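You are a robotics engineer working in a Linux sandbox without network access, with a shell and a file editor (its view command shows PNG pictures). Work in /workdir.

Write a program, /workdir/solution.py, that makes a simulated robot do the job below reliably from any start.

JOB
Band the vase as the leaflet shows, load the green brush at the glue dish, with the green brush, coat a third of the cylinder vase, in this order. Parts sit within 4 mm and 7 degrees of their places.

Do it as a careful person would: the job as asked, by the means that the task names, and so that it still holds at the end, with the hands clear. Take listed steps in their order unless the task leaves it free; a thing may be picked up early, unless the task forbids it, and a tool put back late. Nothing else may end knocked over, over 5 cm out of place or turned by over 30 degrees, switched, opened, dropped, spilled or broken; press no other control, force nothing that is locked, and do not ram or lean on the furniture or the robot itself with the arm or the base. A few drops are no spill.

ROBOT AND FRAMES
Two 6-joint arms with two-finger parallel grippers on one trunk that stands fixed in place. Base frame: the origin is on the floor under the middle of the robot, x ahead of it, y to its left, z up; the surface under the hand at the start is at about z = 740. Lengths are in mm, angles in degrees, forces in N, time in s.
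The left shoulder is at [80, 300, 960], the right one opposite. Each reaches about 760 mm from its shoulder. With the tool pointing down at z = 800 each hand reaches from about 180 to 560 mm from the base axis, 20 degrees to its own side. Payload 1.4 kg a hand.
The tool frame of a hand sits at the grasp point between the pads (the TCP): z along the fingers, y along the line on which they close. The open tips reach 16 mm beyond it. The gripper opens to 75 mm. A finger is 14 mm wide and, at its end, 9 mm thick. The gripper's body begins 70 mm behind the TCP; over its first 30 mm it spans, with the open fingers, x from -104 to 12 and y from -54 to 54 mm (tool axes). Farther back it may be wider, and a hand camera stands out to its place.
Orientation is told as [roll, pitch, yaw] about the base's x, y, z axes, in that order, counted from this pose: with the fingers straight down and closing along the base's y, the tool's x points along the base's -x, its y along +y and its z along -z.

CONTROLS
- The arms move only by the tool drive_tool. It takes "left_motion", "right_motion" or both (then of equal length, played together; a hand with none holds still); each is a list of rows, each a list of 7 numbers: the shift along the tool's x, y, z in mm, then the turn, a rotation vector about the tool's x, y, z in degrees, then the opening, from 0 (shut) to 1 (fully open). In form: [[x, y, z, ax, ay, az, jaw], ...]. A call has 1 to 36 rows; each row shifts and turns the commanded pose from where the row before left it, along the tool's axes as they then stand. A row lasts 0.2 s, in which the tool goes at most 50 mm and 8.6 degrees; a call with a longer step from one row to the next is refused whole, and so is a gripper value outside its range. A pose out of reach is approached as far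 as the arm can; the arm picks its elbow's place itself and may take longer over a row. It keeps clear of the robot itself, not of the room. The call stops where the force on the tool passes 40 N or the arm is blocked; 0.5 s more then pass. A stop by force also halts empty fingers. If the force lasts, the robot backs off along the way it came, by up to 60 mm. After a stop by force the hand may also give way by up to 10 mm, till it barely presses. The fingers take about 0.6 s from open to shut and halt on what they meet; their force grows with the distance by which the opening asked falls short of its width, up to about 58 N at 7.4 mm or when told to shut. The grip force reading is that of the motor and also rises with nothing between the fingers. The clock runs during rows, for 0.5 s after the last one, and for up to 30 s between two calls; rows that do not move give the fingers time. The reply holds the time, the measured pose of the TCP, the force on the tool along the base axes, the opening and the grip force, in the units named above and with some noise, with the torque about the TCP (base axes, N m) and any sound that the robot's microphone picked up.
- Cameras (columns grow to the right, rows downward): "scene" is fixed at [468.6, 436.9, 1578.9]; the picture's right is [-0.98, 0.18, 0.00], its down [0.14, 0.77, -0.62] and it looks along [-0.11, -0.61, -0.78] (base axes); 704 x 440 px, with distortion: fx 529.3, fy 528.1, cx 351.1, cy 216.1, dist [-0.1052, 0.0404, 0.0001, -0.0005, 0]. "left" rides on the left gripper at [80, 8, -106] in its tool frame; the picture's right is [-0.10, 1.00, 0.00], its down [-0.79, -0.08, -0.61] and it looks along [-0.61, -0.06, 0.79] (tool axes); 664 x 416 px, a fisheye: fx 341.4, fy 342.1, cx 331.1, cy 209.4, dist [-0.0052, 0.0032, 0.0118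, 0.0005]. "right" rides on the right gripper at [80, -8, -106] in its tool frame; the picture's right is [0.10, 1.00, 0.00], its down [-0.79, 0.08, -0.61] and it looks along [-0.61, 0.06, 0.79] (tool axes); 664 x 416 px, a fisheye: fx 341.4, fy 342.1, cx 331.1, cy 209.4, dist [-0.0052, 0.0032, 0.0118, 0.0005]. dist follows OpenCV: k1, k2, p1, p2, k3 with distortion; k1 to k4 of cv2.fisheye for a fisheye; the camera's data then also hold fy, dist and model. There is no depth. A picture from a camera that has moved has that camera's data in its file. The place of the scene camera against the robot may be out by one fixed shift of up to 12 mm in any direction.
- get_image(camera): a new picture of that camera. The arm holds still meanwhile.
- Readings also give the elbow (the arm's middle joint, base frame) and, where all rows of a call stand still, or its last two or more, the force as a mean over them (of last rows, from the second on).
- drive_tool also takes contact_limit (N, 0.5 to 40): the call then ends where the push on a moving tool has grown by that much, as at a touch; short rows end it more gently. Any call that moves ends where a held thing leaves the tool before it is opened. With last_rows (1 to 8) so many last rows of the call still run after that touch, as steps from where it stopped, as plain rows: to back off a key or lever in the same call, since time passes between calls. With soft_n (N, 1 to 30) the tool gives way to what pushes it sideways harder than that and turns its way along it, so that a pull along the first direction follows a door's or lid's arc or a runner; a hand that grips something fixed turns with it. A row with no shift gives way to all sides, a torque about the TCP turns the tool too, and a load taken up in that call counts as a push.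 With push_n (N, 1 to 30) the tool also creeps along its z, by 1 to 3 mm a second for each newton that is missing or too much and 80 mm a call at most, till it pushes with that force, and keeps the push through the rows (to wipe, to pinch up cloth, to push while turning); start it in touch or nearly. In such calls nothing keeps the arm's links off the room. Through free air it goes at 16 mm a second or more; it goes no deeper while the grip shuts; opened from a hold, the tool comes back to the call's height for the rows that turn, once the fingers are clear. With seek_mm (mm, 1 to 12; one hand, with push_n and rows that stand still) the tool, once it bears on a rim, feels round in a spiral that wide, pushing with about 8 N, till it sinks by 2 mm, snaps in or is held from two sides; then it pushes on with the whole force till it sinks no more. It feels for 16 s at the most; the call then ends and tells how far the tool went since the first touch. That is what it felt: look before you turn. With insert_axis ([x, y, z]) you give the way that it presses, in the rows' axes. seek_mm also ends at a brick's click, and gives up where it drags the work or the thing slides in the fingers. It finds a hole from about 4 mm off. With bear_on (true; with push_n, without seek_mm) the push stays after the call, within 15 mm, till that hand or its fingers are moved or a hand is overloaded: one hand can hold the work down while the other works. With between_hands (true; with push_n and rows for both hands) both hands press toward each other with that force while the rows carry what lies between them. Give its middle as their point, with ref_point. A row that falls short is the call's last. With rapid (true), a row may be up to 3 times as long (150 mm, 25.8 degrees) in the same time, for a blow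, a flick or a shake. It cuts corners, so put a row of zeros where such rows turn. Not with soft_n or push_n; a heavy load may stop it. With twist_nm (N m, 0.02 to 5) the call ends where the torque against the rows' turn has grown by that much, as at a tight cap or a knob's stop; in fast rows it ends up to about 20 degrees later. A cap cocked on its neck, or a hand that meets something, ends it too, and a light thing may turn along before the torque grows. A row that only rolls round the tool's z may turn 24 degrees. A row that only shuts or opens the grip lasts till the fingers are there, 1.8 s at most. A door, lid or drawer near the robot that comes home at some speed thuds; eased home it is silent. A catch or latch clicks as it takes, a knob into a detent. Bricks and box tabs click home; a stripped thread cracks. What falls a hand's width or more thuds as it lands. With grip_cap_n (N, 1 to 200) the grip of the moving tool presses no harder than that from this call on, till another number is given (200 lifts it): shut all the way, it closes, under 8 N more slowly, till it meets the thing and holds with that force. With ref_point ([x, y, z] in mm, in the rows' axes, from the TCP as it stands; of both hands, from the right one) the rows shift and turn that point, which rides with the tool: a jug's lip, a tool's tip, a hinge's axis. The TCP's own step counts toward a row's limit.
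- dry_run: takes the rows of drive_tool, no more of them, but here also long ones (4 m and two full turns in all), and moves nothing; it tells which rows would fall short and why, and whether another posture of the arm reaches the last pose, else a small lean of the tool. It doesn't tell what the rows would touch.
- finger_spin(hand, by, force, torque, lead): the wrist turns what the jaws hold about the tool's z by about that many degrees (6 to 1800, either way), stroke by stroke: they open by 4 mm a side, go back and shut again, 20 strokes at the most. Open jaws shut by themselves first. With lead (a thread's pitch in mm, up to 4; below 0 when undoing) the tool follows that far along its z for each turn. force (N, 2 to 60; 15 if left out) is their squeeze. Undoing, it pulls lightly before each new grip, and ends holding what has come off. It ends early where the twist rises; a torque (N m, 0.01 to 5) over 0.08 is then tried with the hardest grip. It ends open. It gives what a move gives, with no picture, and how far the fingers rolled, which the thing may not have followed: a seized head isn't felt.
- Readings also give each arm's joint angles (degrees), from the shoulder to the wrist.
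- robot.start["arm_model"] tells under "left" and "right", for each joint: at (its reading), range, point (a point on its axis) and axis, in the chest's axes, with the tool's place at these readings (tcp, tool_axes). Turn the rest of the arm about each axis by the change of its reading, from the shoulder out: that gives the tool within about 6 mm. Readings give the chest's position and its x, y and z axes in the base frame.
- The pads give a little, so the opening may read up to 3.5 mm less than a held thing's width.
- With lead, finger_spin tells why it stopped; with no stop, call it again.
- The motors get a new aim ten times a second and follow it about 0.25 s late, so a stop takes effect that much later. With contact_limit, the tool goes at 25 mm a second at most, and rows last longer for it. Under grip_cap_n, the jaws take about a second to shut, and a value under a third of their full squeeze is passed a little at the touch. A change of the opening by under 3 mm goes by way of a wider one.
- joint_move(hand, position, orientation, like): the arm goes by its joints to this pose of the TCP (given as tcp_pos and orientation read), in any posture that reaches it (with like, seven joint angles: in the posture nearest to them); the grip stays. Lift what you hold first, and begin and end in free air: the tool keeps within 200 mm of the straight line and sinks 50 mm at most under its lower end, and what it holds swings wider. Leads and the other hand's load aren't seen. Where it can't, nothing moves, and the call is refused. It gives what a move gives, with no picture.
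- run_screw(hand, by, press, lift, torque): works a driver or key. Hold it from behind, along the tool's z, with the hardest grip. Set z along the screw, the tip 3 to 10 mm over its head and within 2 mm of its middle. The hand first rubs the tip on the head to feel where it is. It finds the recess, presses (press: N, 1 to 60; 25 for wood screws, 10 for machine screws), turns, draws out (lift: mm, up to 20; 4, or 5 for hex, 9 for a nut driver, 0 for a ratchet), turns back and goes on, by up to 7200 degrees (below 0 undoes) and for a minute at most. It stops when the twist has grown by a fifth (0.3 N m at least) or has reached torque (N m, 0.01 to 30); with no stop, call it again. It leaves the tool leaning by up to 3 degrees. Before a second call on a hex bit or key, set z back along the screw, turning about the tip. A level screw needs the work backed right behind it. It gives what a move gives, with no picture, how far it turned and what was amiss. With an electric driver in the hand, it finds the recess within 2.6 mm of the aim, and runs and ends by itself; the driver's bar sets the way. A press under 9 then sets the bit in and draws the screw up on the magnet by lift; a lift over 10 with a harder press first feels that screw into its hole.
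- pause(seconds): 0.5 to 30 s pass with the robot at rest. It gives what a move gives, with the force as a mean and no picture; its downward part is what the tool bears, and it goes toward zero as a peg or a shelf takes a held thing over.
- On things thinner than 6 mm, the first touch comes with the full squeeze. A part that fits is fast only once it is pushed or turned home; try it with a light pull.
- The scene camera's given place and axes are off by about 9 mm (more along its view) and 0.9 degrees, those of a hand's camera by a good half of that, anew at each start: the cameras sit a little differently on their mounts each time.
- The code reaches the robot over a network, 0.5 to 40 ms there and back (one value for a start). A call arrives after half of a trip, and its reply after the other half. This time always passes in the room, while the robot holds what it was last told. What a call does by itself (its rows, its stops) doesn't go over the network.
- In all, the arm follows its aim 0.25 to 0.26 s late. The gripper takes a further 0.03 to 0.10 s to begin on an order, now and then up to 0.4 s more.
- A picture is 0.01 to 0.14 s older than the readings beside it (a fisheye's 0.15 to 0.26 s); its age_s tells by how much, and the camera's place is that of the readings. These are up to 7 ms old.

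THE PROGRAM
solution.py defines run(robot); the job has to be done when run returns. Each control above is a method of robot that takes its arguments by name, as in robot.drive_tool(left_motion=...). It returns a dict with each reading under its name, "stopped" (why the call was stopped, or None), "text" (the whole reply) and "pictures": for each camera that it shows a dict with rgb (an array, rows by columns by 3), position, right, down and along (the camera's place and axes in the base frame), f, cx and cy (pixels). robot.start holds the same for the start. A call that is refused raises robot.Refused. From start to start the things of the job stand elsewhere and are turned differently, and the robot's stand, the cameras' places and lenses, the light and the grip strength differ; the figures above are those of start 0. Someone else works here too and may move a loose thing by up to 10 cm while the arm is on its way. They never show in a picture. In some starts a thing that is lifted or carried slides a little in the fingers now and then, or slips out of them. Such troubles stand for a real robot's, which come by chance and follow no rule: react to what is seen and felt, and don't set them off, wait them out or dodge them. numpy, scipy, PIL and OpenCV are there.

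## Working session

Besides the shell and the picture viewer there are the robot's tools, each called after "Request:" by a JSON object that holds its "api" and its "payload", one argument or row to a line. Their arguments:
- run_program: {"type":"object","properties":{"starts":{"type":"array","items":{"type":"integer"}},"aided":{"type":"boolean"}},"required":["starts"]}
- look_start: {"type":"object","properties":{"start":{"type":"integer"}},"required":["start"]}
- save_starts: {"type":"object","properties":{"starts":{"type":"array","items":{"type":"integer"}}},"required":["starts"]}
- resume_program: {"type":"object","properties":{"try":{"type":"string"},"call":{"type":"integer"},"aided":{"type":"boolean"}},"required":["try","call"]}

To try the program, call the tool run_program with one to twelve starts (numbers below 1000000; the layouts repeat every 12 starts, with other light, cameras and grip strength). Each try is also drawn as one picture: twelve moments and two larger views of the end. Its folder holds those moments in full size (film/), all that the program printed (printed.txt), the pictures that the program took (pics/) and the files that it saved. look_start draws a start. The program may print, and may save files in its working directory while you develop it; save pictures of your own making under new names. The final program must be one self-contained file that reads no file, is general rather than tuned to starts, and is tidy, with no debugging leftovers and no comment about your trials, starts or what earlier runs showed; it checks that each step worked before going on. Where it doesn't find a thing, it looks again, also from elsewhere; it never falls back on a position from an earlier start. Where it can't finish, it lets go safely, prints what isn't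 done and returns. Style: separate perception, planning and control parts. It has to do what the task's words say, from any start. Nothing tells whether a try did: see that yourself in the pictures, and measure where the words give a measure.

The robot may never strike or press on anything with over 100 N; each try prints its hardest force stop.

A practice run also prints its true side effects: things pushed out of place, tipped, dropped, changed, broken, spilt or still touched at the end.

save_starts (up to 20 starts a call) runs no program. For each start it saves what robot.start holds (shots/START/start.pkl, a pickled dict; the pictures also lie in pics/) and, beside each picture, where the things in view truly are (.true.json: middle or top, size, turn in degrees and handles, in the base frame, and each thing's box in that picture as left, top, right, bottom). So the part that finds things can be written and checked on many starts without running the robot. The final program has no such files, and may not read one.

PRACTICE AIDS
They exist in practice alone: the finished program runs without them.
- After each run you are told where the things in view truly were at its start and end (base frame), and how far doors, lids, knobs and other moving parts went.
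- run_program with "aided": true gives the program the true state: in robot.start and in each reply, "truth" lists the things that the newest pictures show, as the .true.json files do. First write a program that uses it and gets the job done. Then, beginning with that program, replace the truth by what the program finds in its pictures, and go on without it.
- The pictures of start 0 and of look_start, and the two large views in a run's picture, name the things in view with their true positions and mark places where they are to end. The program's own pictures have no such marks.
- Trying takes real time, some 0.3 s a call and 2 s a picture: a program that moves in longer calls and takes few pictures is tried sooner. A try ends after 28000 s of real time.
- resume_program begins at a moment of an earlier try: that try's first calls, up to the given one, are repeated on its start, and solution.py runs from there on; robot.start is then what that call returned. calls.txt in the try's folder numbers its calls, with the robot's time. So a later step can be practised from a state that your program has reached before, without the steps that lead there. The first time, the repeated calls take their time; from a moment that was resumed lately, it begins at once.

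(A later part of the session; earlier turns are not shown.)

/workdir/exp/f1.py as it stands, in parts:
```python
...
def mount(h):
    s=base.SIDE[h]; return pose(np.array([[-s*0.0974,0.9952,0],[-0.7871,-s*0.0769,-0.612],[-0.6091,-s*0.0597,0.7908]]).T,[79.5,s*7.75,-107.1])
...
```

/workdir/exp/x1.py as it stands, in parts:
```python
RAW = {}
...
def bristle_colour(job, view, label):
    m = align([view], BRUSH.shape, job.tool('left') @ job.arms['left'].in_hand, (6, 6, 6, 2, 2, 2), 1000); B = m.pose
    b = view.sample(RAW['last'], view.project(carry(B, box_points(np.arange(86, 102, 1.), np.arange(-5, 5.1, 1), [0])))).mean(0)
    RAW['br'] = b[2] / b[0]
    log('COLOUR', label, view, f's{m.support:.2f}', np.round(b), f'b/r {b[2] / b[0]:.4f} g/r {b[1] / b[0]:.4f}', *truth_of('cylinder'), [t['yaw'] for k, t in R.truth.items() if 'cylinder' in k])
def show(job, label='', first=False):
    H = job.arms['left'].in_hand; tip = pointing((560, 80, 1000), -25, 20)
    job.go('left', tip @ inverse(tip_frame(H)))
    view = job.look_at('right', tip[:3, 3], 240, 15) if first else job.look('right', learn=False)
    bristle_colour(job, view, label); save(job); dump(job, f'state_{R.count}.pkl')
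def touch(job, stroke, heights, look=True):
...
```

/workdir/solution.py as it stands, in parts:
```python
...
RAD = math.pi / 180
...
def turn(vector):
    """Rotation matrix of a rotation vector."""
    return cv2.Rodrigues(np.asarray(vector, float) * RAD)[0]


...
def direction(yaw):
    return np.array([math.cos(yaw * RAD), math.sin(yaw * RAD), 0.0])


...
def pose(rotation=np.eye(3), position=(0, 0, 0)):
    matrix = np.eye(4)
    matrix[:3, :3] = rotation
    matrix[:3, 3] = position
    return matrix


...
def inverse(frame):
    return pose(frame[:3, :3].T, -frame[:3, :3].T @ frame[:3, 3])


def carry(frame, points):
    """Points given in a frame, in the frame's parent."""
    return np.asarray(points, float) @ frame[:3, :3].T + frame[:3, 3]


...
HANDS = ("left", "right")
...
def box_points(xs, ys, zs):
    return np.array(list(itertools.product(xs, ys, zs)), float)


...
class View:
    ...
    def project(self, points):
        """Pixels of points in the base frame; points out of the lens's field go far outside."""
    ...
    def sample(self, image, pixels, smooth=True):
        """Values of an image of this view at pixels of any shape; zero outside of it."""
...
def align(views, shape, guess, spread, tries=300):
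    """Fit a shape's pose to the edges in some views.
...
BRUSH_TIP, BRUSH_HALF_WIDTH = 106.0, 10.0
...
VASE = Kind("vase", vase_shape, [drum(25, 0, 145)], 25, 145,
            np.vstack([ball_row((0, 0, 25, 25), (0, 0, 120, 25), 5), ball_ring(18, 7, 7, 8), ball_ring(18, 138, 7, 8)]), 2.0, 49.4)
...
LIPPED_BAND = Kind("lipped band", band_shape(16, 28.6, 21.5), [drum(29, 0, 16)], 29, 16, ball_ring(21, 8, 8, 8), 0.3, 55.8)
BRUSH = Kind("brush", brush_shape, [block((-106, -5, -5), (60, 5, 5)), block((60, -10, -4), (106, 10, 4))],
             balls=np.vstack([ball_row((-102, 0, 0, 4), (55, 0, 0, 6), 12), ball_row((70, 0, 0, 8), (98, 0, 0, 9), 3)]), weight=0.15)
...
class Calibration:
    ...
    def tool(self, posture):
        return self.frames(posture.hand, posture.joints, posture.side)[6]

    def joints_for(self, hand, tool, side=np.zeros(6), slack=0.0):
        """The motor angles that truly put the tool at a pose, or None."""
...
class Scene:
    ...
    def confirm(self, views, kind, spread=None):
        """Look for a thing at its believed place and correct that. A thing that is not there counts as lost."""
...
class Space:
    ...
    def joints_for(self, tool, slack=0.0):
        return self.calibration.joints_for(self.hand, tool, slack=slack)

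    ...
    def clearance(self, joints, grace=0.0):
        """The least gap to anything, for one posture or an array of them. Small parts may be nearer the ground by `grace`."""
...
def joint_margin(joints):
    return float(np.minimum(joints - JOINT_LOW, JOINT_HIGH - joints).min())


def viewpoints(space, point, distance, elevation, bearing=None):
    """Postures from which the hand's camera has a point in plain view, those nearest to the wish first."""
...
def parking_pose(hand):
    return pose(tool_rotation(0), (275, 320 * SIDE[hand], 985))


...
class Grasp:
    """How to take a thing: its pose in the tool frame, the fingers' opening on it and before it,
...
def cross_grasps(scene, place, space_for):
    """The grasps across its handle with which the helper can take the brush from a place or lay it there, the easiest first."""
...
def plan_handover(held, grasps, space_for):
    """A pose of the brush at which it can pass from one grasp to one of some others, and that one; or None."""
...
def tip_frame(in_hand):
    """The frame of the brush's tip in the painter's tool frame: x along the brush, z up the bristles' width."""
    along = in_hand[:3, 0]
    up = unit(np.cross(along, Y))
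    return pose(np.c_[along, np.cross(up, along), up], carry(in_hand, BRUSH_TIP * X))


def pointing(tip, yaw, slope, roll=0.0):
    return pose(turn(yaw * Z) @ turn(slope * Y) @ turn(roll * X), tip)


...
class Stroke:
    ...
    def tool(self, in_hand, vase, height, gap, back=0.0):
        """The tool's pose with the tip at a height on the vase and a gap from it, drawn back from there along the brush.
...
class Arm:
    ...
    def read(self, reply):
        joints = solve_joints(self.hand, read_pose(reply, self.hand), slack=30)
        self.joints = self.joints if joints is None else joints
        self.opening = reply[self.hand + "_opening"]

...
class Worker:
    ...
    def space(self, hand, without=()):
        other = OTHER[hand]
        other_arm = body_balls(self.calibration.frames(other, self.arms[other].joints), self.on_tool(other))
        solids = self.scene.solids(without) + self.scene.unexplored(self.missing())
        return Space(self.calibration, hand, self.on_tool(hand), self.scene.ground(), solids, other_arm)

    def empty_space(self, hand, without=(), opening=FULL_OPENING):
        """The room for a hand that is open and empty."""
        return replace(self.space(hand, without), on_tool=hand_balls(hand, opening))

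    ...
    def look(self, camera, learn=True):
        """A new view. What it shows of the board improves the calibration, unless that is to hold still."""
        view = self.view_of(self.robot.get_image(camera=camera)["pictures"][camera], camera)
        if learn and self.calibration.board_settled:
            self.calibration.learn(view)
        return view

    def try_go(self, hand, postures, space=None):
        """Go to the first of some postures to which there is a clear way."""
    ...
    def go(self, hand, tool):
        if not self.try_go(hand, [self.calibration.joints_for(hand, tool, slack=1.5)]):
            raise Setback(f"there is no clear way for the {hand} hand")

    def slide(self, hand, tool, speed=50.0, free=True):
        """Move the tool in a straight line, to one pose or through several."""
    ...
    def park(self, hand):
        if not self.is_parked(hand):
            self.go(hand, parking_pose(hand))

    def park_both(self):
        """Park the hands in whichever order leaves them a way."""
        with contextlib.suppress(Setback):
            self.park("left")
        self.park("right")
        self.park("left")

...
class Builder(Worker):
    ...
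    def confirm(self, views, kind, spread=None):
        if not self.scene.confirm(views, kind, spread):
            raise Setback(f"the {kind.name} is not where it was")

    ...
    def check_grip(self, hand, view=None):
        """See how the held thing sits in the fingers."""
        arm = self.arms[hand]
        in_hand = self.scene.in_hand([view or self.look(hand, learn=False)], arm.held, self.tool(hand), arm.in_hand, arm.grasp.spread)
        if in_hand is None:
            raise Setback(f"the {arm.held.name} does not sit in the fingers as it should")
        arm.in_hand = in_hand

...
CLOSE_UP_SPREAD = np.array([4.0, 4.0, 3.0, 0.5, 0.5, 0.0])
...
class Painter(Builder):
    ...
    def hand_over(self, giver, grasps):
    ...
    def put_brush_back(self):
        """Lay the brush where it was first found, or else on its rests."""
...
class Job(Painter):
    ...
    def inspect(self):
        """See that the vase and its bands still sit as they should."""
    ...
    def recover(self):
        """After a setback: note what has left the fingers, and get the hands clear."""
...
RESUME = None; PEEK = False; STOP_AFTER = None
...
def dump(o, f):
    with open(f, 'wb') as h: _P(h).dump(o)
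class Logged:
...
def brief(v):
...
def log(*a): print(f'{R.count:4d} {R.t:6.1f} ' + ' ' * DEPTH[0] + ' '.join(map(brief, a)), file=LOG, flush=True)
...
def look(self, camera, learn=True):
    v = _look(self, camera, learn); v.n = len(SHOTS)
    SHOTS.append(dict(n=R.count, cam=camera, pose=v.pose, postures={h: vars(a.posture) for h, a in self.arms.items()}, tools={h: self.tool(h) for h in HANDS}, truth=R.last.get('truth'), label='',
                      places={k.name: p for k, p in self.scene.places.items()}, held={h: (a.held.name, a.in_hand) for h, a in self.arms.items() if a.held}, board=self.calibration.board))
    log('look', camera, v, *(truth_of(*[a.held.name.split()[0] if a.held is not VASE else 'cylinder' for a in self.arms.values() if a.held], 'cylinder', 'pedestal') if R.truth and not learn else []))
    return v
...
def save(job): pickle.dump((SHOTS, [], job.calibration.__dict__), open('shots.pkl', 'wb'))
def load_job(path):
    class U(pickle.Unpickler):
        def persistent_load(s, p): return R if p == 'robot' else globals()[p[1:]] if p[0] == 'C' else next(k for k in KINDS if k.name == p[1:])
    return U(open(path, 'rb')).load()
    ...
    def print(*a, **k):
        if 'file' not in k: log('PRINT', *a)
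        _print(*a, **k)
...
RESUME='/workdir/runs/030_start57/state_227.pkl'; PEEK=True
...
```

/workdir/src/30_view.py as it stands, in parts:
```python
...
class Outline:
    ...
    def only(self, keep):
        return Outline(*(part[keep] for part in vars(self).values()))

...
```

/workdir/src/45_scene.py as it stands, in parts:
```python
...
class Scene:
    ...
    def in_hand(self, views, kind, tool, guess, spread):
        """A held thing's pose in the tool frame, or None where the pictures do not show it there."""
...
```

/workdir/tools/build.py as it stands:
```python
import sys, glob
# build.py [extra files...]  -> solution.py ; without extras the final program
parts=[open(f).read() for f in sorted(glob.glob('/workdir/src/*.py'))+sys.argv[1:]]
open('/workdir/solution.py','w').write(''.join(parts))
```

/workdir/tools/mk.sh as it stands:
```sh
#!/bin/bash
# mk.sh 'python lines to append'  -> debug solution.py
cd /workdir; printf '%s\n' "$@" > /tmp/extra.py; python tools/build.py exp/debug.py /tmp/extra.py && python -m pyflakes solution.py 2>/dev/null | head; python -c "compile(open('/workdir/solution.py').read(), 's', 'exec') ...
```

Request:
{"api": "resume_program", "payload": {
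  "try": "030_start57",
  "call": 227,
  "aided": true
}}

```text
start 57: the program ran to its end; ended at 891 s after 201 calls; force stops 0; side effects: dressed brush is still touched; picture: runs/031_start57/film.png
truly, at the start (base frame, mm): glass pedestal middle [512.0, -98.0, 780.0], turned 177.0 degrees; cylinder vase middle [573.0, 2.0, 820.0], turned -138.0 degrees; wide rhinestone band middle [317.0, -116.0, 758.0], turned -41.0 degrees; lipped rhinestone band middle [392.0, -202.0, 756.0], turned -46.0 degrees; green brush middle [449.0, 5.0, 771.0], turned -138.0 degrees; glue dish middle [734.0, 169.0, 753.0], turned -82.0 degrees; vase project board middle [493.0, -62.0, 756.0], turned -138.0 degrees; vase leaflet middle [688.0, -264.0, 873.0], turned -145.0 degrees
truly, at the end (base frame, mm): glass pedestal middle [513.0, -99.0, 780.0], turned 178.0 degrees; cylinder vase middle [513.0, -98.0, 870.0], turned -149.0 degrees; wide rhinestone band middle [514.0, -98.0, 822.0], turned -64.0 degrees; lipped rhinestone band middle [514.0, -97.0, 938.0], turned -39.0 degrees; green brush middle [467.0, 128.0, 1033.0], turned -23.0 degrees; glue dish middle [736.0, 169.0, 753.0], turned -82.0 degrees; vase project board middle [494.0, -62.0, 756.0], turned -138.0 degrees; vase leaflet middle [688.0, -264.0, 873.0], turned -145.0 degrees
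sim time 891.5 calls 428 pics 73 cpu 29
```

```bash
cd /workdir; grep -E "PRESS|TRUE|COLOUR|PRINT|Error|Setback|SHORT" runs/031_start57/log.txt | cut -c13-130 | sed 's/cyli.*//'
```

```text
COLOUR now V0 s0.58 [200. 204. 204.] b/r 1.0244 g/r 1.0217 
PRESS 137 36 8 120 True sunk 3.96 z 119.39 az 146.02
TRUE az 154 r 24.3 z 118 vase yaw -149.0 tilt 3 own az 303 graze 109
COLOUR dab120 V3 s0.60 [184. 188. 188.] b/r 1.0226 g/r 1.0203 
PRESS 137 36 8 111 True sunk 4.56 z 113.93 az 141.90
TRUE az 152 r 24.7 z 112 vase yaw -149.0 tilt 3 own az 301 graze 111
COLOUR dab111 V5 s0.58 [191. 194. 195.] b/r 1.0215 g/r 1.0191 
PRESS 137 36 8 102 True sunk 7.06 z 105.73 az 139.70
TRUE az 150 r 23.1 z 103 vase yaw -149.0 tilt 5 own az 299 graze 114
COLOUR dab102 V7 s0.59 [181. 184. 184.] b/r 1.0217 g/r 1.0193 
PRESS 137 36 8 93 True sunk 6.46 z 94.68 az 140.21
TRUE az 151 r 23.9 z 93 vase yaw -149.0 tilt 6 own az 300 graze 113
COLOUR dab93 V9 s0.59 [198. 202. 202.] b/r 1.0225 g/r 1.0190 
PRESS 137 36 8 84 True sunk 6.08 z 87.63 az 138.73
TRUE az 141 r 24.5 z 89 vase yaw -150.0 tilt 3 own az 291 graze 123
COLOUR dab84 V12 s0.58 [199. 203. 203.] b/r 1.0215 g/r 1.0193 
PRESS 137 36 8 75 True sunk 8.00 z 77.63 az 130.53
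TRUE az 139 r 25.2 z 77 vase yaw -150.0 tilt 5 own az 289 graze 125
COLOUR dab75 V14 s0.57 [199. 203. 204.] b/r 1.0227 g/r 1.0198 
PRESS 137 36 8 66 True sunk 7.53 z 68.75 az 134.24
TRUE az 142 r 25.3 z 69 vase yaw -151.0 tilt 6 own az 293 graze 122
COLOUR dab66 V16 s0.58 [193. 196. 197.] b/r 1.0216 g/r 1.0188 
PRESS 137 36 8 57 True sunk 6.01 z 60.54 az 137.65
TRUE az 140 r 27.4 z 60 vase yaw -151.0 tilt 5 own az 291 graze 124
COLOUR dab57 V18 s0.57 [196. 201. 201.] b/r 1.0232 g/r 1.0206 
PRESS 137 36 8 48 True sunk 3.68 z 46.40 az 135.96
TRUE az 139 r 25.2 z 47 vase yaw -151.0 tilt 1 own az 290 graze 125
COLOUR dab48 V20 s0.57 [184. 188. 188.] b/r 1.0218 g/r 1.0196 
PRESS 137 36 8 41 True sunk 3.59 z 42.91 az 132.95
TRUE az 134 r 25.8 z 43 vase yaw -150.0 tilt 2 own az 284 graze 130
COLOUR dab41 V22 s0.55 [188. 191. 192.] b/r 1.0219 g/r 1.0188 
PRESS 137 36 8 120 True sunk 3.48 z 120.29 az 144.74
TRUE az 150 r 23.1 z 119 vase yaw -151.0 tilt 2 own az 301 graze 114
PRESS 137 36 8 44 True sunk 1.61 z 48.48 az 150.20
TRUE az 154 r 26.5 z 47 vase yaw -151.0 tilt 3 own az 305 graze 109
COLOUR stripe V26 s0.57 [200. 202. 200.] b/r 0.9980 g/r 1.0057 
PRESS 146 36 8 120 True sunk 2.99 z 119.72 az 152.27
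TRUE az 151 r 24.7 z 120 vase yaw -150.0 tilt 3 own az 301 graze 122
PRESS 146 36 8 44 True sunk 0.41 z 45.41 az 157.06
TRUE az 158 r 26.3 z 46 vase yaw -150.0 tilt 3 own az 308 graze 114
COLOUR stripe146 V30 s0.55 [203. 204. 202.] b/r 0.9963 g/r 1.0059 
PRESS 153 25 8 120 True sunk 1.56 z 118.13 az 160.88
TRUE az 161 r 24.2 z 118 vase yaw -150.0 tilt 2 own az 311 graze 108
PRESS 153 25 8 44 True sunk -1.41 z 49.33 az 168.47
TRUE az 172 r 27.8 z 50 vase yaw -150.0 tilt 1 own az 322 graze 95
COLOUR stripe153 V33 s0.57 [205. 206. 204.] b/r 0.9953 g/r 1.0044 
PRESS 160 25 8 120 True sunk 4.53 z 118.01 az 166.45
TRUE az 166 r 23.7 z 117 vase yaw -150.0 tilt 3 own az 316 graze 110
PRESS 160 25 8 44 True sunk -0.10 z 47.35 az 170.91
TRUE az 175 r 26.8 z 49 vase yaw -150.0 tilt 0 own az 325 graze 99
COLOUR stripe160 V36 s0.58 [193. 194. 192.] b/r 0.9978 g/r 1.0052 
PRESS 167 25 8 120 True sunk 1.66 z 121.57 az 174.93
TRUE az 177 r 25.2 z 120 vase yaw -150.0 tilt 1 own az 327 graze 105
PRESS 167 25 8 44 True sunk 0.46 z 42.51 az 174.88
TRUE az 178 r 26.0 z 43 vase yaw -150.0 tilt 0 own az 328 graze 103
COLOUR stripe167 V40 s0.56 [189. 187. 183.] b/r 0.9679 g/r 0.9890 
PRESS 174 25 8 120 True sunk 5.16 z 124.32 az 182.31
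TRUE az 181 r 23.8 z 121 vase yaw -149.0 tilt 3 own az 330 graze 108
PRESS 174 25 8 44 True sunk 0.31 z 43.02 az 183.85
TRUE az 186 r 26.7 z 43 vase yaw -149.0 tilt 0 own az 335 graze 102
COLOUR stripe174 V43 s0.53 [202. 200. 196.] b/r 0.9710 g/r 0.9899 
PRESS 181 25 8 120 True sunk 2.20 z 120.75 az 192.50
TRUE az 190 r 25.3 z 118 vase yaw -149.0 tilt 1 own az 339 graze 106
PRESS 181 25 8 44 True sunk 0.88 z 42.47 az 187.19
TRUE az 189 r 26.0 z 42 vase yaw -149.0 tilt 0 own az 338 graze 106
COLOUR stripe181 V46 s0.55 [192. 190. 186.] b/r 0.9715 g/r 0.9912 
PRESS 188 14 8 120 True sunk 5.90 z 122.31 az 194.61
TRUE az 202 r 23.6 z 121 vase yaw -149.0 tilt 4 own az 351 graze 91
PRESS 188 14 8 44 True sunk -0.09 z 42.23 az 192.46
TRUE az 196 r 25.7 z 46 vase yaw -149.0 tilt 0 own az 345 graze 96
COLOUR stripe188 V50 s0.54 [197. 195. 192.] b/r 0.9705 g/r 0.9898 
PRESS 195 14 8 120 True sunk 5.19 z 122.02 az 203.05
TRUE az 205 r 23.7 z 120 vase yaw -149.0 tilt 3 own az 354 graze 95
PRESS 195 14 8 44 True sunk -1.18 z 41.95 az 198.18
TRUE az 202 r 26.0 z 45 vase yaw -149.0 tilt 0 own az 351 graze 97
COLOUR stripe195 V53 s0.55 [198. 192. 186.] b/r 0.9405 g/r 0.9732 
PRESS 202 25 8 120 True sunk -1.54 z 116.33 az 208.05
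TRUE az 208 r 26.5 z 116 vase yaw -149.0 tilt 0 own az 357 graze 109
PRESS 202 25 8 44 True sunk -1.62 z 41.78 az 204.96
TRUE az 206 r 26.0 z 45 vase yaw -149.0 tilt 0 own az 355 graze 111
COLOUR stripe202 V56 s0.54 [189. 184. 178.] b/r 0.9405 g/r 0.9736 
PRESS 209 25 8 120 True sunk 1.97 z 121.46 az 220.15
TRUE az 226 r 24.2 z 120 vase yaw -149.0 tilt 1 own az 15 graze 99
PRESS 209 25 8 44 True sunk 0.37 z 49.15 az 217.70
TRUE az 223 r 24.6 z 51 vase yaw -149.0 tilt 0 own az 12 graze 101
COLOUR stripe209 V60 s0.54 [188. 168. 149.] b/r 0.7898 g/r 0.8955 
COLOUR dipped V62 s0.59 [187. 198. 203.] b/r 1.0875 g/r 1.0587 
PRESS 216 14 8 120 True sunk 2.90 z 121.97 az 223.74
TRUE az 228 r 24.4 z 119 vase yaw -149.0 tilt 2 own az 17 graze 93
PRESS 216 14 8 44 True sunk -0.93 z 45.49 az 218.39
TRUE az 222 r 26.2 z 46 vase yaw -148.0 tilt 0 own az 10 graze 98
COLOUR stripe216 V65 s0.59 [205. 217. 223.] b/r 1.0854 g/r 1.0581 
PRESS 223 14 8 120 True sunk 5.29 z 115.75 az 227.29
TRUE az 231 r 23.9 z 114 vase yaw -148.0 tilt 4 own az 19 graze 97
PRESS 223 14 8 44 True sunk 1.19 z 48.27 az 229.88
TRUE az 236 r 28.1 z 47 vase yaw -148.0 tilt 4 own az 24 graze 91
COLOUR stripe223 V68 s0.56 [191. 200. 204.] b/r 1.0680 g/r 1.0468 
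PRESS 230 14 8 120 True sunk 2.83 z 118.12 az 230.59
TRUE az 238 r 22.7 z 117 vase yaw -149.0 tilt 2 own az 27 graze 97
PRESS 230 14 8 44 True sunk -1.48 z 53.68 az 237.41
TRUE az 246 r 25.4 z 55 vase yaw -149.0 tilt 0 own az 35 graze 88
COLOUR stripe230 V72 s0.56 [191. 200. 204.] b/r 1.0674 g/r 1.0464 
PRINT there is no clear way for the left hand
```

```bash
cd /workdir
grep -n "state saved\|COLOUR dipped\|COLOUR stripe230" runs/031_start57/log.txt | cut -c1-60; ls runs/031_start57/*.pkl | tail -5
cat > exp/x2.py <<'EOF'
def inside_tool(job, az, yaw, z, r, back=0, slope=58):
    vase = job.scene.places[VASE]; tip = np.r_[vase[:2, 3], 798 + z] + r * direction(az)
    return pointing(tip, yaw, slope) @ pose(position=-back * X) @ inverse(tip_frame(job.arms['left'].in_hand))
def inside(job, az, yaw):
    job.go('left', inside_tool(job, yaw, yaw, 112, 10, 85))
    view = job.look('left', learn=False); job.confirm([view], VASE, CLOSE_UP_SPREAD); job.check_grip('left', view)
    job.slide('left', [inside_tool(job, yaw, yaw, 112, 10, 60), inside_tool(job, yaw, yaw, 112, 10)], 40, free=False)
    job.slide('left', [inside_tool(job, az, yaw, 112, 25)], 25, free=False); job.look('left', learn=False)
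    job.slide('left', [inside_tool(job, az + 10, yaw, 122, 25), inside_tool(job, az - 10, yaw, 108, 25), inside_tool(job, az, yaw, 122, 25)], 25, free=False); job.look('left', learn=False)
    job.slide('left', [inside_tool(job, yaw, yaw, 118, 6), inside_tool(job, yaw, yaw, 118, 6, 80)], 40, free=False)
PLAN = ((55, 355), (225, 285), (320, 320), (350, 335), (290, 305))
def work(job):
    show(job, 'now')
    for az, yaw in PLAN:
        try: job.park('right'); inside(job, az, yaw); show(job, f'inside{az}', True)
        except Setback as e: log('PRINT', str(e)); job.recover()
Job.work = work
EOF
S=$(ls runs/031_start57/state_*.pkl | tail -1); echo $S
tools/mk.sh "RESUME='/workdir/$S'; PEEK=True" "$(cat exp/x1.py exp/x2.py)"
cat > /tmp/t7.py <<'EOF'
exec(open('/workdir/solution.py').read())
R=type('R',(),dict(count=0,t=0))()
job=load_job(RESUME); job.arms['right'].joints=job.calibration.joints_for('right',parking_pose('right'))
print(job.scene.places[VASE])
for az,yaw in PLAN:
    for a in [(yaw,yaw,112,10,85),(yaw,yaw,112,10),(az,yaw,112,25),(yaw,yaw,118,6,80)]:
        q=job.calibration.joints_for('left',inside_tool(job,*a)); print(a,q, None if q is None else job.space('left').clearance(q))
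EOF
cd /tmp; python /tmp/t7.py
```

```text
287: 398  834.5 COLOUR dipped V62 s0.59 [187. 198. 203.] b/r
333: 426  889.2 COLOUR stripe230 V72 s0.56 [191. 200. 204.] 
runs/031_start57/state_389.pkl
runs/031_start57/state_398.pkl
runs/031_start57/state_407.pkl
runs/031_start57/state_416.pkl
runs/031_start57/state_426.pkl
runs/031_start57/state_426.pkl
[[   1.     -0.      0.01  515.51]
 [   0.      1.     -0.   -107.81]
 [  -0.01    0.      1.    797.57]
 [   0.      0.      0.      1.  ]]
(355, 355, 112, 10, 85) None None
(355, 355, 112, 10) None None
(55, 355, 112, 25) None None
(355, 355, 118, 6, 80) None None
(285, 285, 112, 10, 85) None None
(285, 285, 112, 10) None None
(225, 285, 112, 25) None None
(285, 285, 118, 6, 80) None None
(320, 320, 112, 10, 85) None None
(320, 320, 112, 10) None None
(320, 320, 112, 25) None None
(320, 320, 118, 6, 80) None None
(335, 335, 112, 10, 85) None None
(335, 335, 112, 10) None None
(350, 335, 112, 25) None None
(335, 335, 118, 6, 80) None None
(305, 305, 112, 10, 85) None None
(305, 305, 112, 10) None None
(290, 305, 112, 25) None None
(305, 305, 118, 6, 80) None None
```

```bash
cd /tmp; cat > /tmp/t7.py <<'EOF'
exec(open('/workdir/solution.py').read())
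R=type('R',(),dict(count=0,t=0))()
job=load_job(RESUME); job.arms['right'].joints=job.calibration.joints_for('right',parking_pose('right'))
for az,yaw in PLAN:
  for slope in (50,46,42,38,34):
    qs=[job.calibration.joints_for('left',inside_tool(job,*a,slope=slope)) for a in [(yaw,yaw,120,10,60),(yaw,yaw,120,10),(az,yaw,120,25)]]
    print(az,yaw,slope,[None if q is None else round(joint_margin(q)) for q in qs])
EOF
python /tmp/t7.py
```

```text
55 355 50 [None, None, None]
55 355 46 [None, None, None]
55 355 42 [None, None, None]
55 355 38 [None, 4, 17]
55 355 34 [15, 23, 28]
225 285 50 [None, None, None]
225 285 46 [None, None, None]
225 285 42 [None, None, 6]
225 285 38 [11, 18, 23]
225 285 34 [23, 30, 33]
320 320 50 [None, None, None]
320 320 46 [7, 8, None]
320 320 42 [23, 28, 24]
320 320 38 [35, 39, 37]
320 320 34 [45, 50, 48]
350 335 50 [None, None, None]
350 335 46 [None, None, None]
350 335 42 [17, 22, 18]
350 335 38 [29, 34, 33]
350 335 34 [40, 45, 44]
290 305 50 [None, None, None]
290 305 46 [1, None, None]
290 305 42 [20, 25, 22]
290 305 38 [32, 37, 35]
290 305 34 [42, 47, 46]
```

```bash
cd /workdir && cat > exp/x2.py <<'EOF'
def down(job, tip, lean_to, spin, lean=7):
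    rotation = turn(lean * np.cross(direction(lean_to), Z)) @ turn(spin * Z) @ turn(90 * Y)
    return pose(rotation, tip) @ pose(position=-BRUSH_TIP * X) @ inverse(job.arms['right'].in_hand)
def at(job, az, z, r): return np.r_[job.scene.places[VASE][:2, 3], 798 + z] + r * direction(az)
def best_spin(job):
    sp = job.empty_space('right', [VASE, LIPPED_BAND], 11)
    return min((sp.effort([down(job, at(job, az, z, 10), az, s) for az in (60, 200, 320) for z in (75, 200)]), s) for s in range(0, 360, 15))
def show_right(job, spin, label, first=False):
    job.go('right', down(job, at(job, 0, 200, 0), 0, spin, 0))
    if first: job.try_go('left', viewpoints(job.space('left'), at(job, 0, 210, 0), 220, 5, bearing=-100))
    view = job.look('left', learn=False)
    m = align([view], BRUSH.shape, job.tool('right') @ job.arms['right'].in_hand, (8, 8, 8, 3, 3, 3), 1500); B = m.pose
    b = view.sample(RAW['last'], view.project(carry(B, box_points(np.arange(86, 102, 1.), np.arange(-4, 4.1, 1), [0])))).mean(0)
    log('COLOUR', label, view, m, np.round(b), f'b/r {b[2] / b[0]:.4f} g/r {b[1] / b[0]:.4f}'); save(job); dump(job, f'state_{R.count}.pkl')
def work(job):
    job.park_both()
    grasps = [g for g in cross_grasps(job.scene, job.brush_home, job.empty_space)]
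    job.hand_over('left', grasps[:3]); save(job); dump(job, f'state_{R.count}.pkl')
    effort, spin = best_spin(job); log('spin', effort, spin)
    show_right(job, spin, 'base', True)
    for az in (60, 85, 180, 205, 320, 290):
        r = 25 - 9 * abs(math.sin((az - spin) * RAD))
        job.slide('right', [down(job, at(job, az, 160, 0), az, spin, 0), down(job, at(job, az, 118, 3), az, spin), down(job, at(job, az, 116, r + 2), az, spin)], 35, free=False); job.look('left', learn=False)
        job.slide('right', down(job, at(job, az, 78, r + 2), az, spin), 35, free=False); job.look('left', learn=False)
        job.slide('right', [down(job, at(job, az, 85, 0), az, spin, 0), down(job, at(job, az, 190, 0), az, spin, 0)], 50, free=False)
        show_right(job, spin, f'inside{az}')
    job.park('left'); job.put_brush_back(); job.inspect(); job.park_both()
Job.work = work
EOF
tools/mk.sh "RESUME='/workdir/runs/031_start57/state_426.pkl'; PEEK=True" "$(cat exp/x1.py exp/x2.py)"
cat > /tmp/t7.py <<'EOF'
exec(open('/workdir/solution.py').read())
R=type('R',(),dict(count=0,t=0))()
job=load_job(RESUME)
for h in HANDS: job.arms[h].joints=job.calibration.joints_for(h,parking_pose(h))
gs=cross_grasps(job.scene, job.brush_home, job.empty_space); print([brief(g) for g in gs[:3]])
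f,g=plan_handover(replace(job.arms['left'].grasp,in_hand=job.arms['left'].in_hand),gs[:3],job.empty_space); print(brief(f),g.in_hand)
job.arms['right'].in_hand=g.in_hand; job.arms['right'].held=BRUSH; job.arms['left'].held=None
e,s=best_spin(job); print(e,s)
q=job.calibration.joints_for('right',down(job, at(job, 0, 200, 0), 0, s, 0)); print(q); job.arms['right'].joints=q
v=next(viewpoints(job.space('left'), at(job, 0, 210, 0), 220, 5, bearing=-100)); job.arms['left'].joints=v; print(v,(job.tool('left')@job.calibration.mount['left'])[:3,3])
EOF
cd /tmp; python /tmp/t7.py
```

```text
['Grasp(right tilt19 [1.89 0.   3.36] off60 open34)', 'Grasp(right tilt6 [1.99 0.   3.8 ] off60 open34)', 'Grasp(right tilt31 [1.72 0.   2.98] off60 open34)']
<396.1,66.4,870.7 t50.1 y-66> [[ 0.95 -0.01 -0.32  1.89]
 [-0.   -1.    0.03  0.  ]
 [-0.32 -0.03 -0.95  3.36]
 [ 0.    0.    0.    1.  ]]
inf 0
NoneTraceback (most recent call last):
  File "/tmp/t7.py", line 10, in <module>
    v=next(viewpoints(job.space('left'), at(job, 0, 210, 0), 220, 5, bearing=-100)); job.arms['left'].joints=v; print(v,(job.tool('left')@job.calibration.mount['left'])[:3,3])
                      ~~~~~~~~~^^^^^^^^
  File "<string>", line 1960, in space
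  File "<string>", line 1027, in frames
  File "<string>", line 187, in link_frames
TypeError: unsupported operand type(s) for -: 'NoneType' and 'float'
```

```bash
cd /tmp; cat >> /tmp/t7.py <<'EOF'
EOF
sed -i '/^e,s=best_spin/,$d' /tmp/t7.py; cat >> /tmp/t7.py <<'EOF'
sp = job.empty_space('right', [VASE, LIPPED_BAND], 11)
for gg in gs[:12]:
  job.arms['right'].in_hand=gg.in_hand
  for s in range(0,360,15):
    qs=[sp.joints_for(down(job, at(job, az, z, 10), az, s)) for az in (60, 200, 320) for z in (75, 200)]
    if all(q is not None for q in qs): print(brief(gg), gg.in_hand[:3,0], s, [(round(joint_margin(q)), round(float(sp.clearance(q)))) for q in qs])
EOF
python /tmp/t7.py | head -40
```

```text
['Grasp(right tilt19 [1.89 0.   3.36] off60 open34)', 'Grasp(right tilt6 [1.99 0.   3.8 ] off60 open34)', 'Grasp(right tilt31 [1.72 0.   2.98] off60 open34)']
<396.1,66.4,870.7 t50.1 y-66> [[ 0.95 -0.01 -0.32  1.89]
 [-0.   -1.    0.03  0.  ]
 [-0.32 -0.03 -0.95  3.36]
 [ 0.    0.    0.    1.  ]]
```

```bash
cd /workdir && python - <<'EOF'
s=open('exp/x2.py').read()
s=s.replace("def work(job):","""def customs(): return [Grasp(pose(turn(-t * Y) @ turn(r * X), 2 * Z) @ pose(position=-8 * X), 10.4, 0.0, 34.0, 'right') for t in (25,) for r in (0, 180)]
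def work(job):""")
s=s.replace("""    grasps = [g for g in cross_grasps(job.scene, job.brush_home, job.empty_space)]
    job.hand_over('left', grasps[:3]);""","""    job.hand_over('left', customs());""")
s=s.replace("    job.park('left'); job.put_brush_back(); job.inspect(); job.park_both()\n","    job.inspect()\n")
open('exp/x2.py','w').write(s)
EOF
tools/mk.sh "RESUME='/workdir/runs/031_start57/state_426.pkl'; PEEK=True" "$(cat exp/x1.py exp/x2.py)"
cat > /tmp/t7.py <<'EOF'
exec(open('/workdir/solution.py').read())
R=type('R',(),dict(count=0,t=0))()
job=load_job(RESUME)
for h in HANDS: job.arms[h].joints=job.calibration.joints_for(h,parking_pose(h))
f,g=plan_handover(replace(job.arms['left'].grasp,in_hand=job.arms['left'].in_hand),customs(),job.empty_space); print(brief(f),g.in_hand)
job.arms['right'].in_hand=g.in_hand; job.arms['right'].held=BRUSH; job.arms['left'].held=None
e,s=best_spin(job); print(e,s)
q=job.calibration.joints_for('right',down(job, at(job, 0, 200, 0), 0, s, 0)); print(q); job.arms['right'].joints=q
v=next(viewpoints(job.space('left'), at(job, 0, 210, 0), 220, 5, bearing=-100)); job.arms['left'].joints=v; print(v,(job.tool('left')@job.calibration.mount['left'])[:3,3], job.tool('right'))
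EOF
cd /tmp; python /tmp/t7.py
```

```text
Traceback (most recent call last):
  File "/tmp/t7.py", line 5, in <module>
    f,g=plan_handover(replace(job.arms['left'].grasp,in_hand=job.arms['left'].in_hand),customs(),job.empty_space); print(brief(f),g.in_hand)
    ^^^
TypeError: cannot unpack non-iterable NoneType object
```

```bash
cat > /tmp/t7.py <<'EOF'
exec(open('/workdir/solution.py').read())
R=type('R',(),dict(count=0,t=0))()
for t,st in ((15,30),(8,20),(0,15)):
    job=load_job(RESUME)
    for h in HANDS: job.arms[h].joints=job.calibration.joints_for(h,parking_pose(h))
    gs=[Grasp(pose(turn(-t * Y) @ turn(r * X), 2 * Z) @ pose(position=-st * X), 10.4, 0.0, 34.0, 'right') for r in (0, 180)]
    p=plan_handover(replace(job.arms['left'].grasp,in_hand=job.arms['left'].in_hand),gs,job.empty_space); print(t,st,p and brief(p[0]))
    job.arms['right'].in_hand=gs[0].in_hand; job.arms['right'].held=BRUSH; job.arms['left'].held=None
    e,s=best_spin(job); print(e,s)
    sp = job.empty_space('right', [VASE, LIPPED_BAND], 11)
    for s in range(0,360,15):
        qs=[sp.joints_for(down(job, at(job, az, z, 10), az, s)) for az in (60, 200, 320) for z in (75, 200)]
        if any(q is not None for q in qs): print(s, [q if q is None else (round(joint_margin(q)), round(float(sp.clearance(q)))) for q in qs])
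EOF
cd /tmp; python /tmp/t7.py
```

```text
15 30 None
0.9634836441449601 30
0 [(38, 94), (55, 186), (48, 105), (54, 212), (35, 91), (50, 183)]
15 [(32, 91), (50, 183), (44, 106), (64, 213), (34, 94), (52, 187)]
30 [(30, 89), (49, 180), (44, 106), (64, 213), (36, 98), (53, 191)]
45 [(31, 87), (51, 178), (47, 105), (54, 211), (40, 102), (56, 196)]
60 [(32, 87), (32, 174), (36, 105), (36, 186), (38, 105), (38, 175)]
75 [(16, 88), (16, 150), (20, 99), (20, 160), (23, 92), (23, 152)]
90 [(3, 72), (3, 132), (11, 79), (2, 139), (14, 75), (14, 136)]
315 [(13, 105), (13, 199), (13, 106), None, (3, 87), (4, 178)]
330 [(22, 101), (22, 195), (22, 105), (22, 208), (15, 88), (15, 178)]
345 [(37, 98), (37, 190), (36, 105), (37, 211), (31, 89), (32, 180)]
8 20 <277.5,-27.7,908.7 t35.3 y-74>
0.9991630177801643 30
0 [(25, 85), (50, 178), (43, 106), (52, 203), (21, 82), (49, 175)]
15 [(19, 82), (45, 174), (39, 107), (58, 204), (22, 85), (46, 179)]
30 [(17, 79), (44, 172), (39, 107), (58, 204), (25, 89), (47, 183)]
45 [(17, 78), (47, 170), (43, 105), (52, 202), (31, 93), (52, 187)]
60 [(20, 78), (31, 170), (33, 103), (33, 185), (35, 96), (34, 174)]
75 [(13, 78), (13, 152), (16, 100), (16, 161), (18, 92), (18, 153)]
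90 [None, None, (4, 81), (4, 142), (7, 77), (7, 137)]
315 [(6, 96), (6, 191), (6, 100), (4, 196), None, None]
330 [(16, 92), (17, 186), (17, 103), (17, 199), (12, 78), (13, 170)]
345 [(33, 88), (33, 182), (33, 105), (33, 202), (24, 80), (30, 172)]
0 15 <400.2,185.5,910.7 t83.8 y-28>
5.436032352631327 15
0 [(7, 70), (39, 163), (32, 92), (51, 188), (3, 67), (35, 160)]
15 [(3, 66), (36, 160), (29, 92), (50, 188), (5, 70), (38, 164)]
30 [(0, 64), (34, 157), (29, 92), (50, 188), (8, 74), (41, 168)]
45 [None, (31, 156), (30, 90), (51, 187), (13, 78), (45, 172)]
60 [None, (27, 155), (31, 88), (31, 184), (21, 81), (31, 171)]
75 [None, (13, 154), (13, 85), (13, 162), (14, 85), (14, 152)]
330 [(13, 77), (13, 171), (13, 88), (13, 184), None, (13, 156)]
345 [(14, 73), (31, 167), (31, 90), (31, 186), (1, 65), (30, 157)]
```

```bash
cd /workdir && sed -i 's/for t in (25,) for r in (0, 180)\]/for t in (8,) for r in (0, 180)]/; s/pose(position=-8 \* X), 10.4/pose(position=-20 * X), 10.4/' exp/x2.py && tools/mk.sh "RESUME='/workdir/runs/031_start57/state_426.pkl'; PEEK=True" "$(cat exp/x1.py exp/x2.py)"
```

```text
(no output)
```

Request:
{"api": "resume_program", "payload": {
  "try": "031_start57",
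  "call": 426,
  "aided": true
}}

```text
start 57: the program ran to its end; ended at 1029 s after 66 calls; force stops 0; side effects: dressed brush is still touched; picture: runs/032_start57/film.png
truly, at the start (base frame, mm): glass pedestal middle [512.0, -98.0, 780.0], turned 177.0 degrees; cylinder vase middle [573.0, 2.0, 820.0], turned -138.0 degrees; wide rhinestone band middle [317.0, -116.0, 758.0], turned -41.0 degrees; lipped rhinestone band middle [392.0, -202.0, 756.0], turned -46.0 degrees; green brush middle [449.0, 5.0, 771.0], turned -138.0 degrees; glue dish middle [734.0, 169.0, 753.0], turned -82.0 degrees; vase project board middle [493.0, -62.0, 756.0], turned -138.0 degrees; vase leaflet middle [688.0, -264.0, 873.0], turned -145.0 degrees
truly, at the end (base frame, mm): glass pedestal middle [513.0, -99.0, 780.0], turned 178.0 degrees; cylinder vase middle [513.0, -99.0, 870.0], turned -151.0 degrees; wide rhinestone band middle [514.0, -99.0, 822.0], turned -65.0 degrees; lipped rhinestone band middle [513.0, -98.0, 938.0], turned -41.0 degrees; green brush middle [415.0, -149.0, 979.0], turned -157.0 degrees; glue dish middle [736.0, 169.0, 753.0], turned -82.0 degrees; vase project board middle [494.0, -62.0, 756.0], turned -138.0 degrees; vase leaflet middle [688.0, -264.0, 873.0], turned -145.0 degrees
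Traceback (most recent call last):
  File "solution.py", line 2674, in run
    job.work()
    ~~~~~~~~^^
  File "solution.py", line 2729, in work
    job.inspect()
    ~~~~~~~~~~~^^
  File "solution.py", line 2594, in g
    try: r = f(*a, **k)
             ~^^^^^^^^^
  File "solution.py", line 2498, in inspect
    raise Setback(f"the {kind.name} does not sit in its place")
<run_path>.Setback: the wide band does not sit in its place

sim time 1028.8 calls 492 pics 24 cpu 16
```

```bash
cd /workdir; cut -c1-200 runs/032_start57/log.txt | grep -v "slide right"
```

```text
 427  892.7 go left <275.0,320.0,985.0 t0.0 y180> = None err [-0.47  0.95  1.67  0.01 -0.18 -0.33] q [  4.  -0. 105.  80.  89.   8.]
 428  896.4 go right <275.0,-320.0,985.0 t0.0 y180> = None err [ 1.73  1.18 -1.44 -0.08  0.03 -0.16] q [ -4.  -4. 108.  73.  89.  -4.]
 428  896.4 > hand_over left (Grasp(right tilt172 [-19.81   0.    -0.78] off60 open34) Grasp(right tilt8 [-19.81   0.    -0.78] off60 open34))
 428  896.4  plan_handover = (<277.5,-27.7,908.7 t35.3 y-74> Grasp(right tilt172 [-19.81   0.    -0.78] off60 open34)) cpu5.9
 429  908.1  go left <262.4,14.2,938.6 t55.9 y29> = None err [ 0.65  0.35 -2.01  0.17  0.1   0.27] q [-61. -15. 154. -11.  88.  94.]
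 430  908.1  look left V0 glas:[513.0, -99.0, 780.0]t0 cyli:[513.0, -98.0, 870.0]t0 gree:[275.0, -24.0, 903.0]t144
 430  908.1   . (V0) brush M(<279.1,-26.9,906.6 t35.4 y-73> s0.60 n45)
 430  908.1  in_hand (V0) brush <263.0,14.6,936.5 t55.7 y30> <-8.0,0.1,53.0 t88.9 y-178> (2.00 1.00 0.10 1.50 3.00 1.00) = <-7.2,0.2,53.1 t89.0 y-179>
 430  908.1  > close_on brush Grasp(right tilt172 [-19.81   0.    -0.78] off60 open34) arr(6, 6)
 431  909.2   grip Arm 34.00 = None 33.30
 432  913.8   go right <301.9,-65.3,950.3 t27.7 y-71> = None err [ 2.53  0.92  0.62  0.16 -0.91 -0.16] q [ 39.  15.  94.  67.  62. -72.]
 433  913.8   look right V1
 433  913.8   confirm (V1) brush arr(6, 6) = True <278.5,-31.5,907.3 t35.2 y-75>
 435  915.8   look right V2
 435  915.8   confirm (V2) brush arr(6, 6) = True <278.0,-30.2,905.8 t36.0 y-75>
 438  921.1   grip Arm 0 = None 9.60
 439  922.2  grip Arm 40.00 = None 40.20
 439  922.2  > withdraw left 85.00
 441  931.5  go left <275.0,320.0,985.0 t0.0 y180> = None err [-4.62 -0.15  1.3  -0.42  0.14  0.07] q [  4.  -1. 106.  80.  89.   7.]
 442  931.5  look right V3 glas:[513.0, -99.0, 780.0]t0 cyli:[513.0, -98.0, 870.0]t0 gree:[275.0, -24.0, 903.0]t144
 442  931.5   . (V3) brush M(<278.7,-29.8,908.2 t39.4 y-76> s0.64 n40)
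 442  931.5  in_hand (V3) brush <283.0,-46.5,894.9 t28.4 y-74> <-20.6,0.0,-2.3 t8.1 y0> (2.50 1.00 2.50 1.50 4.00 1.50) = <-21.4,0.1,-4.2 t11.5 y-0>
 442  931.5 spin 0.99 30
 443  936.7 go right <515.4,-107.9,1082.2 t78.5 y-151> = None err [-0.25  1.82 -1.78 -0.36  0.36  0.61] q [ 21.  -1. 116. -17.  79.  -2.]
 446  942.2 look left V4 glas:[513.0, -99.0, 780.0]t0 cyli:[513.0, -98.0, 870.0]t0 gree:[517.0, -95.0, 1101.0]t94
 446  942.2 COLOUR base V4 M(<517.5,-98.2,1103.1 t85.6 y-135> s0.56 n83) [115. 111. 106.] b/r 0.9243 g/r 0.9662
 448  946.7 look left V5 glas:[513.0, -99.0, 780.0]t0 cyli:[514.0, -97.0, 871.0]t1 gree:[522.0, -92.0, 1015.0]t88
 450  948.9 look left V6 glas:[513.0, -99.0, 780.0]t0 cyli:[514.0, -96.0, 871.0]t2 gree:[524.0, -91.0, 979.0]t88
 452  954.5 go right <515.4,-107.9,1082.2 t78.5 y-151> = None err [-0.28  0.67 -0.05  0.32 -0.32 -0.05] q [ 21.  -1. 117. -18.  79.  -1.]
 453  954.5 look left V7 glas:[513.0, -99.0, 780.0]t0 cyli:[513.0, -98.0, 870.0]t0 gree:[516.0, -96.0, 1102.0]t93
 453  954.5 COLOUR inside60 V7 M(<517.1,-99.8,1104.3 t86.5 y-134> s0.56 n83) [126. 122. 117.] b/r 0.9308 g/r 0.9700
 455  958.9 look left V8 glas:[513.0, -99.0, 780.0]t0 cyli:[514.0, -97.0, 871.0]t1 gree:[520.0, -92.0, 1019.0]t89
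 457  961.4 look left V9 glas:[513.0, -99.0, 780.0]t0 cyli:[513.0, -96.0, 871.0]t1 gree:[520.0, -92.0, 980.0]t89
 459  967.0 go right <515.4,-107.9,1082.2 t78.5 y-151> = None err [ 0.01  0.05  0.29  0.27 -0.12 -0.02] q [ 21.  -1. 117. -17.  79.  -2.]
 460  967.0 look left V10 glas:[513.0, -99.0, 780.0]t0 cyli:[513.0, -98.0, 870.0]t0 gree:[517.0, -98.0, 1102.0]t93
 460  967.0 COLOUR inside85 V10 M(<518.1,-101.5,1104.5 t86.6 y-144> s0.57 n86) [122. 119. 114.] b/r 0.9280 g/r 0.9689
 462  971.4 look left V11 glas:[513.0, -99.0, 780.0]t0 cyli:[510.0, -98.0, 871.0]t2 gree:[510.0, -99.0, 1017.0]t99
 464  973.9 look left V12 glas:[513.0, -99.0, 780.0]t0 cyli:[511.0, -98.0, 871.0]t1 gree:[512.0, -98.0, 984.0]t99
 466  979.5 go right <515.4,-107.9,1082.2 t78.5 y-151> = None err [-0.29 -0.16 -0.4   0.03 -0.03 -0.14] q [ 21.  -1. 117. -17.  79.  -2.]
 467  979.5 look left V13 glas:[513.0, -99.0, 780.0]t0 cyli:[513.0, -98.0, 870.0]t0 gree:[517.0, -98.0, 1101.0]t93
 467  979.5 COLOUR inside180 V13 M(<517.7,-100.4,1103.7 t85.8 y-128> s0.56 n85) [126. 123. 118.] b/r 0.9318 g/r 0.9721
 469  984.1 look left V14 glas:[513.0, -99.0, 780.0]t0 cyli:[509.0, -100.0, 872.0]t3 gree:[507.0, -102.0, 1018.0]t100
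 471  986.5 look left V15 glas:[513.0, -99.0, 780.0]t0 cyli:[510.0, -101.0, 872.0]t3 gree:[508.0, -103.0, 984.0]t100
 473  992.2 go right <515.4,-107.9,1082.2 t78.5 y-151> = None err [ 0.49 -0.13 -1.47 -0.35 -0.02  0.06] q [ 21.  -1. 116. -17.  79.  -2.]
 474  992.2 look left V16 glas:[513.0, -99.0, 780.0]t0 cyli:[513.0, -99.0, 870.0]t0 gree:[518.0, -98.0, 1100.0]t93
 474  992.2 COLOUR inside205 V16 M(<518.8,-101.6,1102.8 t86.0 y-138> s0.56 n83) [123. 119. 114.] b/r 0.9281 g/r 0.9689
 476  996.4 look left V17 glas:[513.0, -99.0, 780.0]t0 cyli:[515.0, -100.0, 871.0]t2 gree:[522.0, -97.0, 1020.0]t91
 478  998.9 look left V18 glas:[513.0, -99.0, 780.0]t0 cyli:[516.0, -101.0, 872.0]t3 gree:[523.0, -97.0, 979.0]t91
 480 1004.5 go right <515.4,-107.9,1082.2 t78.5 y-151> = None err [ 0.52  0.84  0.92 -0.1  -0.11  0.2 ] q [ 21.  -1. 116. -17.  79.  -1.]
 481 1004.5 look left V19 glas:[513.0, -99.0, 780.0]t0 cyli:[513.0, -99.0, 870.0]t0 gree:[517.0, -96.0, 1103.0]t93
 481 1004.5 COLOUR inside320 V19 M(<518.5,-99.0,1105.0 t86.1 y-137> s0.55 n85) [126. 122. 117.] b/r 0.9284 g/r 0.9668
 483 1009.0 look left V20 glas:[513.0, -99.0, 780.0]t0 cyli:[514.0, -101.0, 871.0]t1 gree:[519.0, -99.0, 1019.0]t95
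 485 1011.5 look left V21 glas:[513.0, -99.0, 780.0]t0 cyli:[515.0, -102.0, 872.0]t3 gree:[521.0, -99.0, 982.0]t95
 487 1017.1 go right <515.4,-107.9,1082.2 t78.5 y-151> = None err [-0.32  0.83 -0.05 -0.14  0.1   0.3 ] q [ 21.  -1. 116. -17.  79.  -1.]
 488 1017.1 look left V22 glas:[513.0, -99.0, 780.0]t0 cyli:[513.0, -99.0, 870.0]t0 gree:[517.0, -96.0, 1102.0]t93
 488 1017.1 COLOUR inside290 V22 M(<517.9,-99.5,1104.3 t86.0 y-140> s0.54 n86) [118. 115. 109.] b/r 0.9279 g/r 0.9707
 488 1017.1 > inspect
 489 1021.9  go left <275.0,320.0,985.0 t0.0 y180> = None err [-3.47 -0.36 -0.07 -0.58  0.83 -0.03] q [  4.  -0. 105.  80.  89.   7.]
 490 1025.8  go right <275.0,-320.0,985.0 t0.0 y180> = None err [-0.82 -0.21  0.71  0.12  0.02 -0.07] q [ -4.  -4. 108.  74.  89.  -5.]
 492 1028.8  look right V23
 492 1028.8  confirm (V23) pedestal None = True <514.4,-108.9,750.1 t0.5 y0>
 492 1028.8   . (V23) wide band M(<514.3,-109.1,813.7 t2.2 y0> s0.24 n112)
 492 1028.8   . (V23) wide band M(<512.5,-109.6,815.1 t1.8 y0> s0.22 n112)
 492 1028.8   . (V23) wide band M(<514.4,-108.9,825.8 t0.8 y0> s0.12 n112)
 492 1028.8   . (V23) wide band M(<514.7,-108.7,833.2 t1.1 y0> s0.08 n112)
 492 1028.8   . (V23) wide band M(<515.3,-109.1,840.7 t1.7 y0> s0.07 n112)
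 492 1028.8   . (V23) wide band M(<514.9,-109.1,848.0 t1.2 y0> s0.06 n120)
 492 1028.8   . (V23) wide band M(<513.0,-103.9,855.4 t2.0 y0> s0.12 n120)
 492 1028.8   . (V23) wide band M(<512.6,-104.0,861.3 t0.7 y0> s0.13 n120)
 492 1028.8   . (V23) wide band M(<513.2,-103.7,871.1 t0.7 y0> s0.15 n120)
 492 1028.8   . (V23) wide band M(<513.0,-103.8,876.4 t2.2 y0> s0.12 n120)
 492 1028.8   . (V23) wide band M(<512.9,-104.0,883.3 t2.1 y0> s0.13 n110)
 492 1028.8   . (V23) wide band M(<512.9,-103.9,890.5 t0.5 y0> s0.14 n106)
 492 1028.8   . (V23) wide band M(<513.2,-104.0,898.4 t1.6 y0> s0.13 n94)
 492 1028.8   . (V23) wide band M(<512.8,-104.0,903.3 t0.8 y0> s0.17 n75)
 492 1028.8   . (V23) wide band M(<513.0,-103.8,910.7 t0.4 y0> s0.29 n43)
 492 1028.8   . (V23) wide band M(<514.8,-107.2,920.1 t1.1 y0> s0.11 n29)
 492 1028.8   . (V23) wide band M(<514.7,-107.2,927.3 t1.5 y0> s0.17 n19)
 492 1028.8   . (V23) wide band M(<514.5,-106.5,932.1 t0.2 y0> s0.42 n15)
 492 1028.8   . (V23) wide band M(<514.4,-106.8,940.2 t0.7 y0> s0.33 n10)
 492 1028.8   . (V23) wide band M(<514.5,-107.1,947.1 t0.5 y0> s0.00 n0)
 492 1028.8  check_seat (V23) wide band = False None cpu1.6
 492 1028.8 Traceback (most recent call last):
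  File "solution.py", line 2674, in run
    job.work()
    ~~~~~~~~^^
  File "solution.py", line 2729, in work
    job.inspect()
    ~~~~~~~~~~~^^
  File "solution.py", line 2594, in g
    try: r = f(*a, **k)
             ~^^^^^^^^^
  File "solution.py", line 2498, in inspect
    raise Setback(f"the {kind.name} does not sit in its place")
<run_path>.Setback: the wide band does not sit in its place

 492 1028.8 END {leaflet:<633.0,-197.5,740.0 t0.0 y-146> glue dish:<742.0,156.6,739.2 t0.1 y96> pedestal:<514.4,-108.9,750.1 t0.5 y0> vase:<514.4,-108.4,800.1 t0.5 y0> lipped band:<514.5,-107.3,932.1 
```

```bash
cd /workdir
python tools/show.py 032 /tmp/a.png 4 90 23:vase:55 23:vase:55:raw
```

```text
(no output)
```

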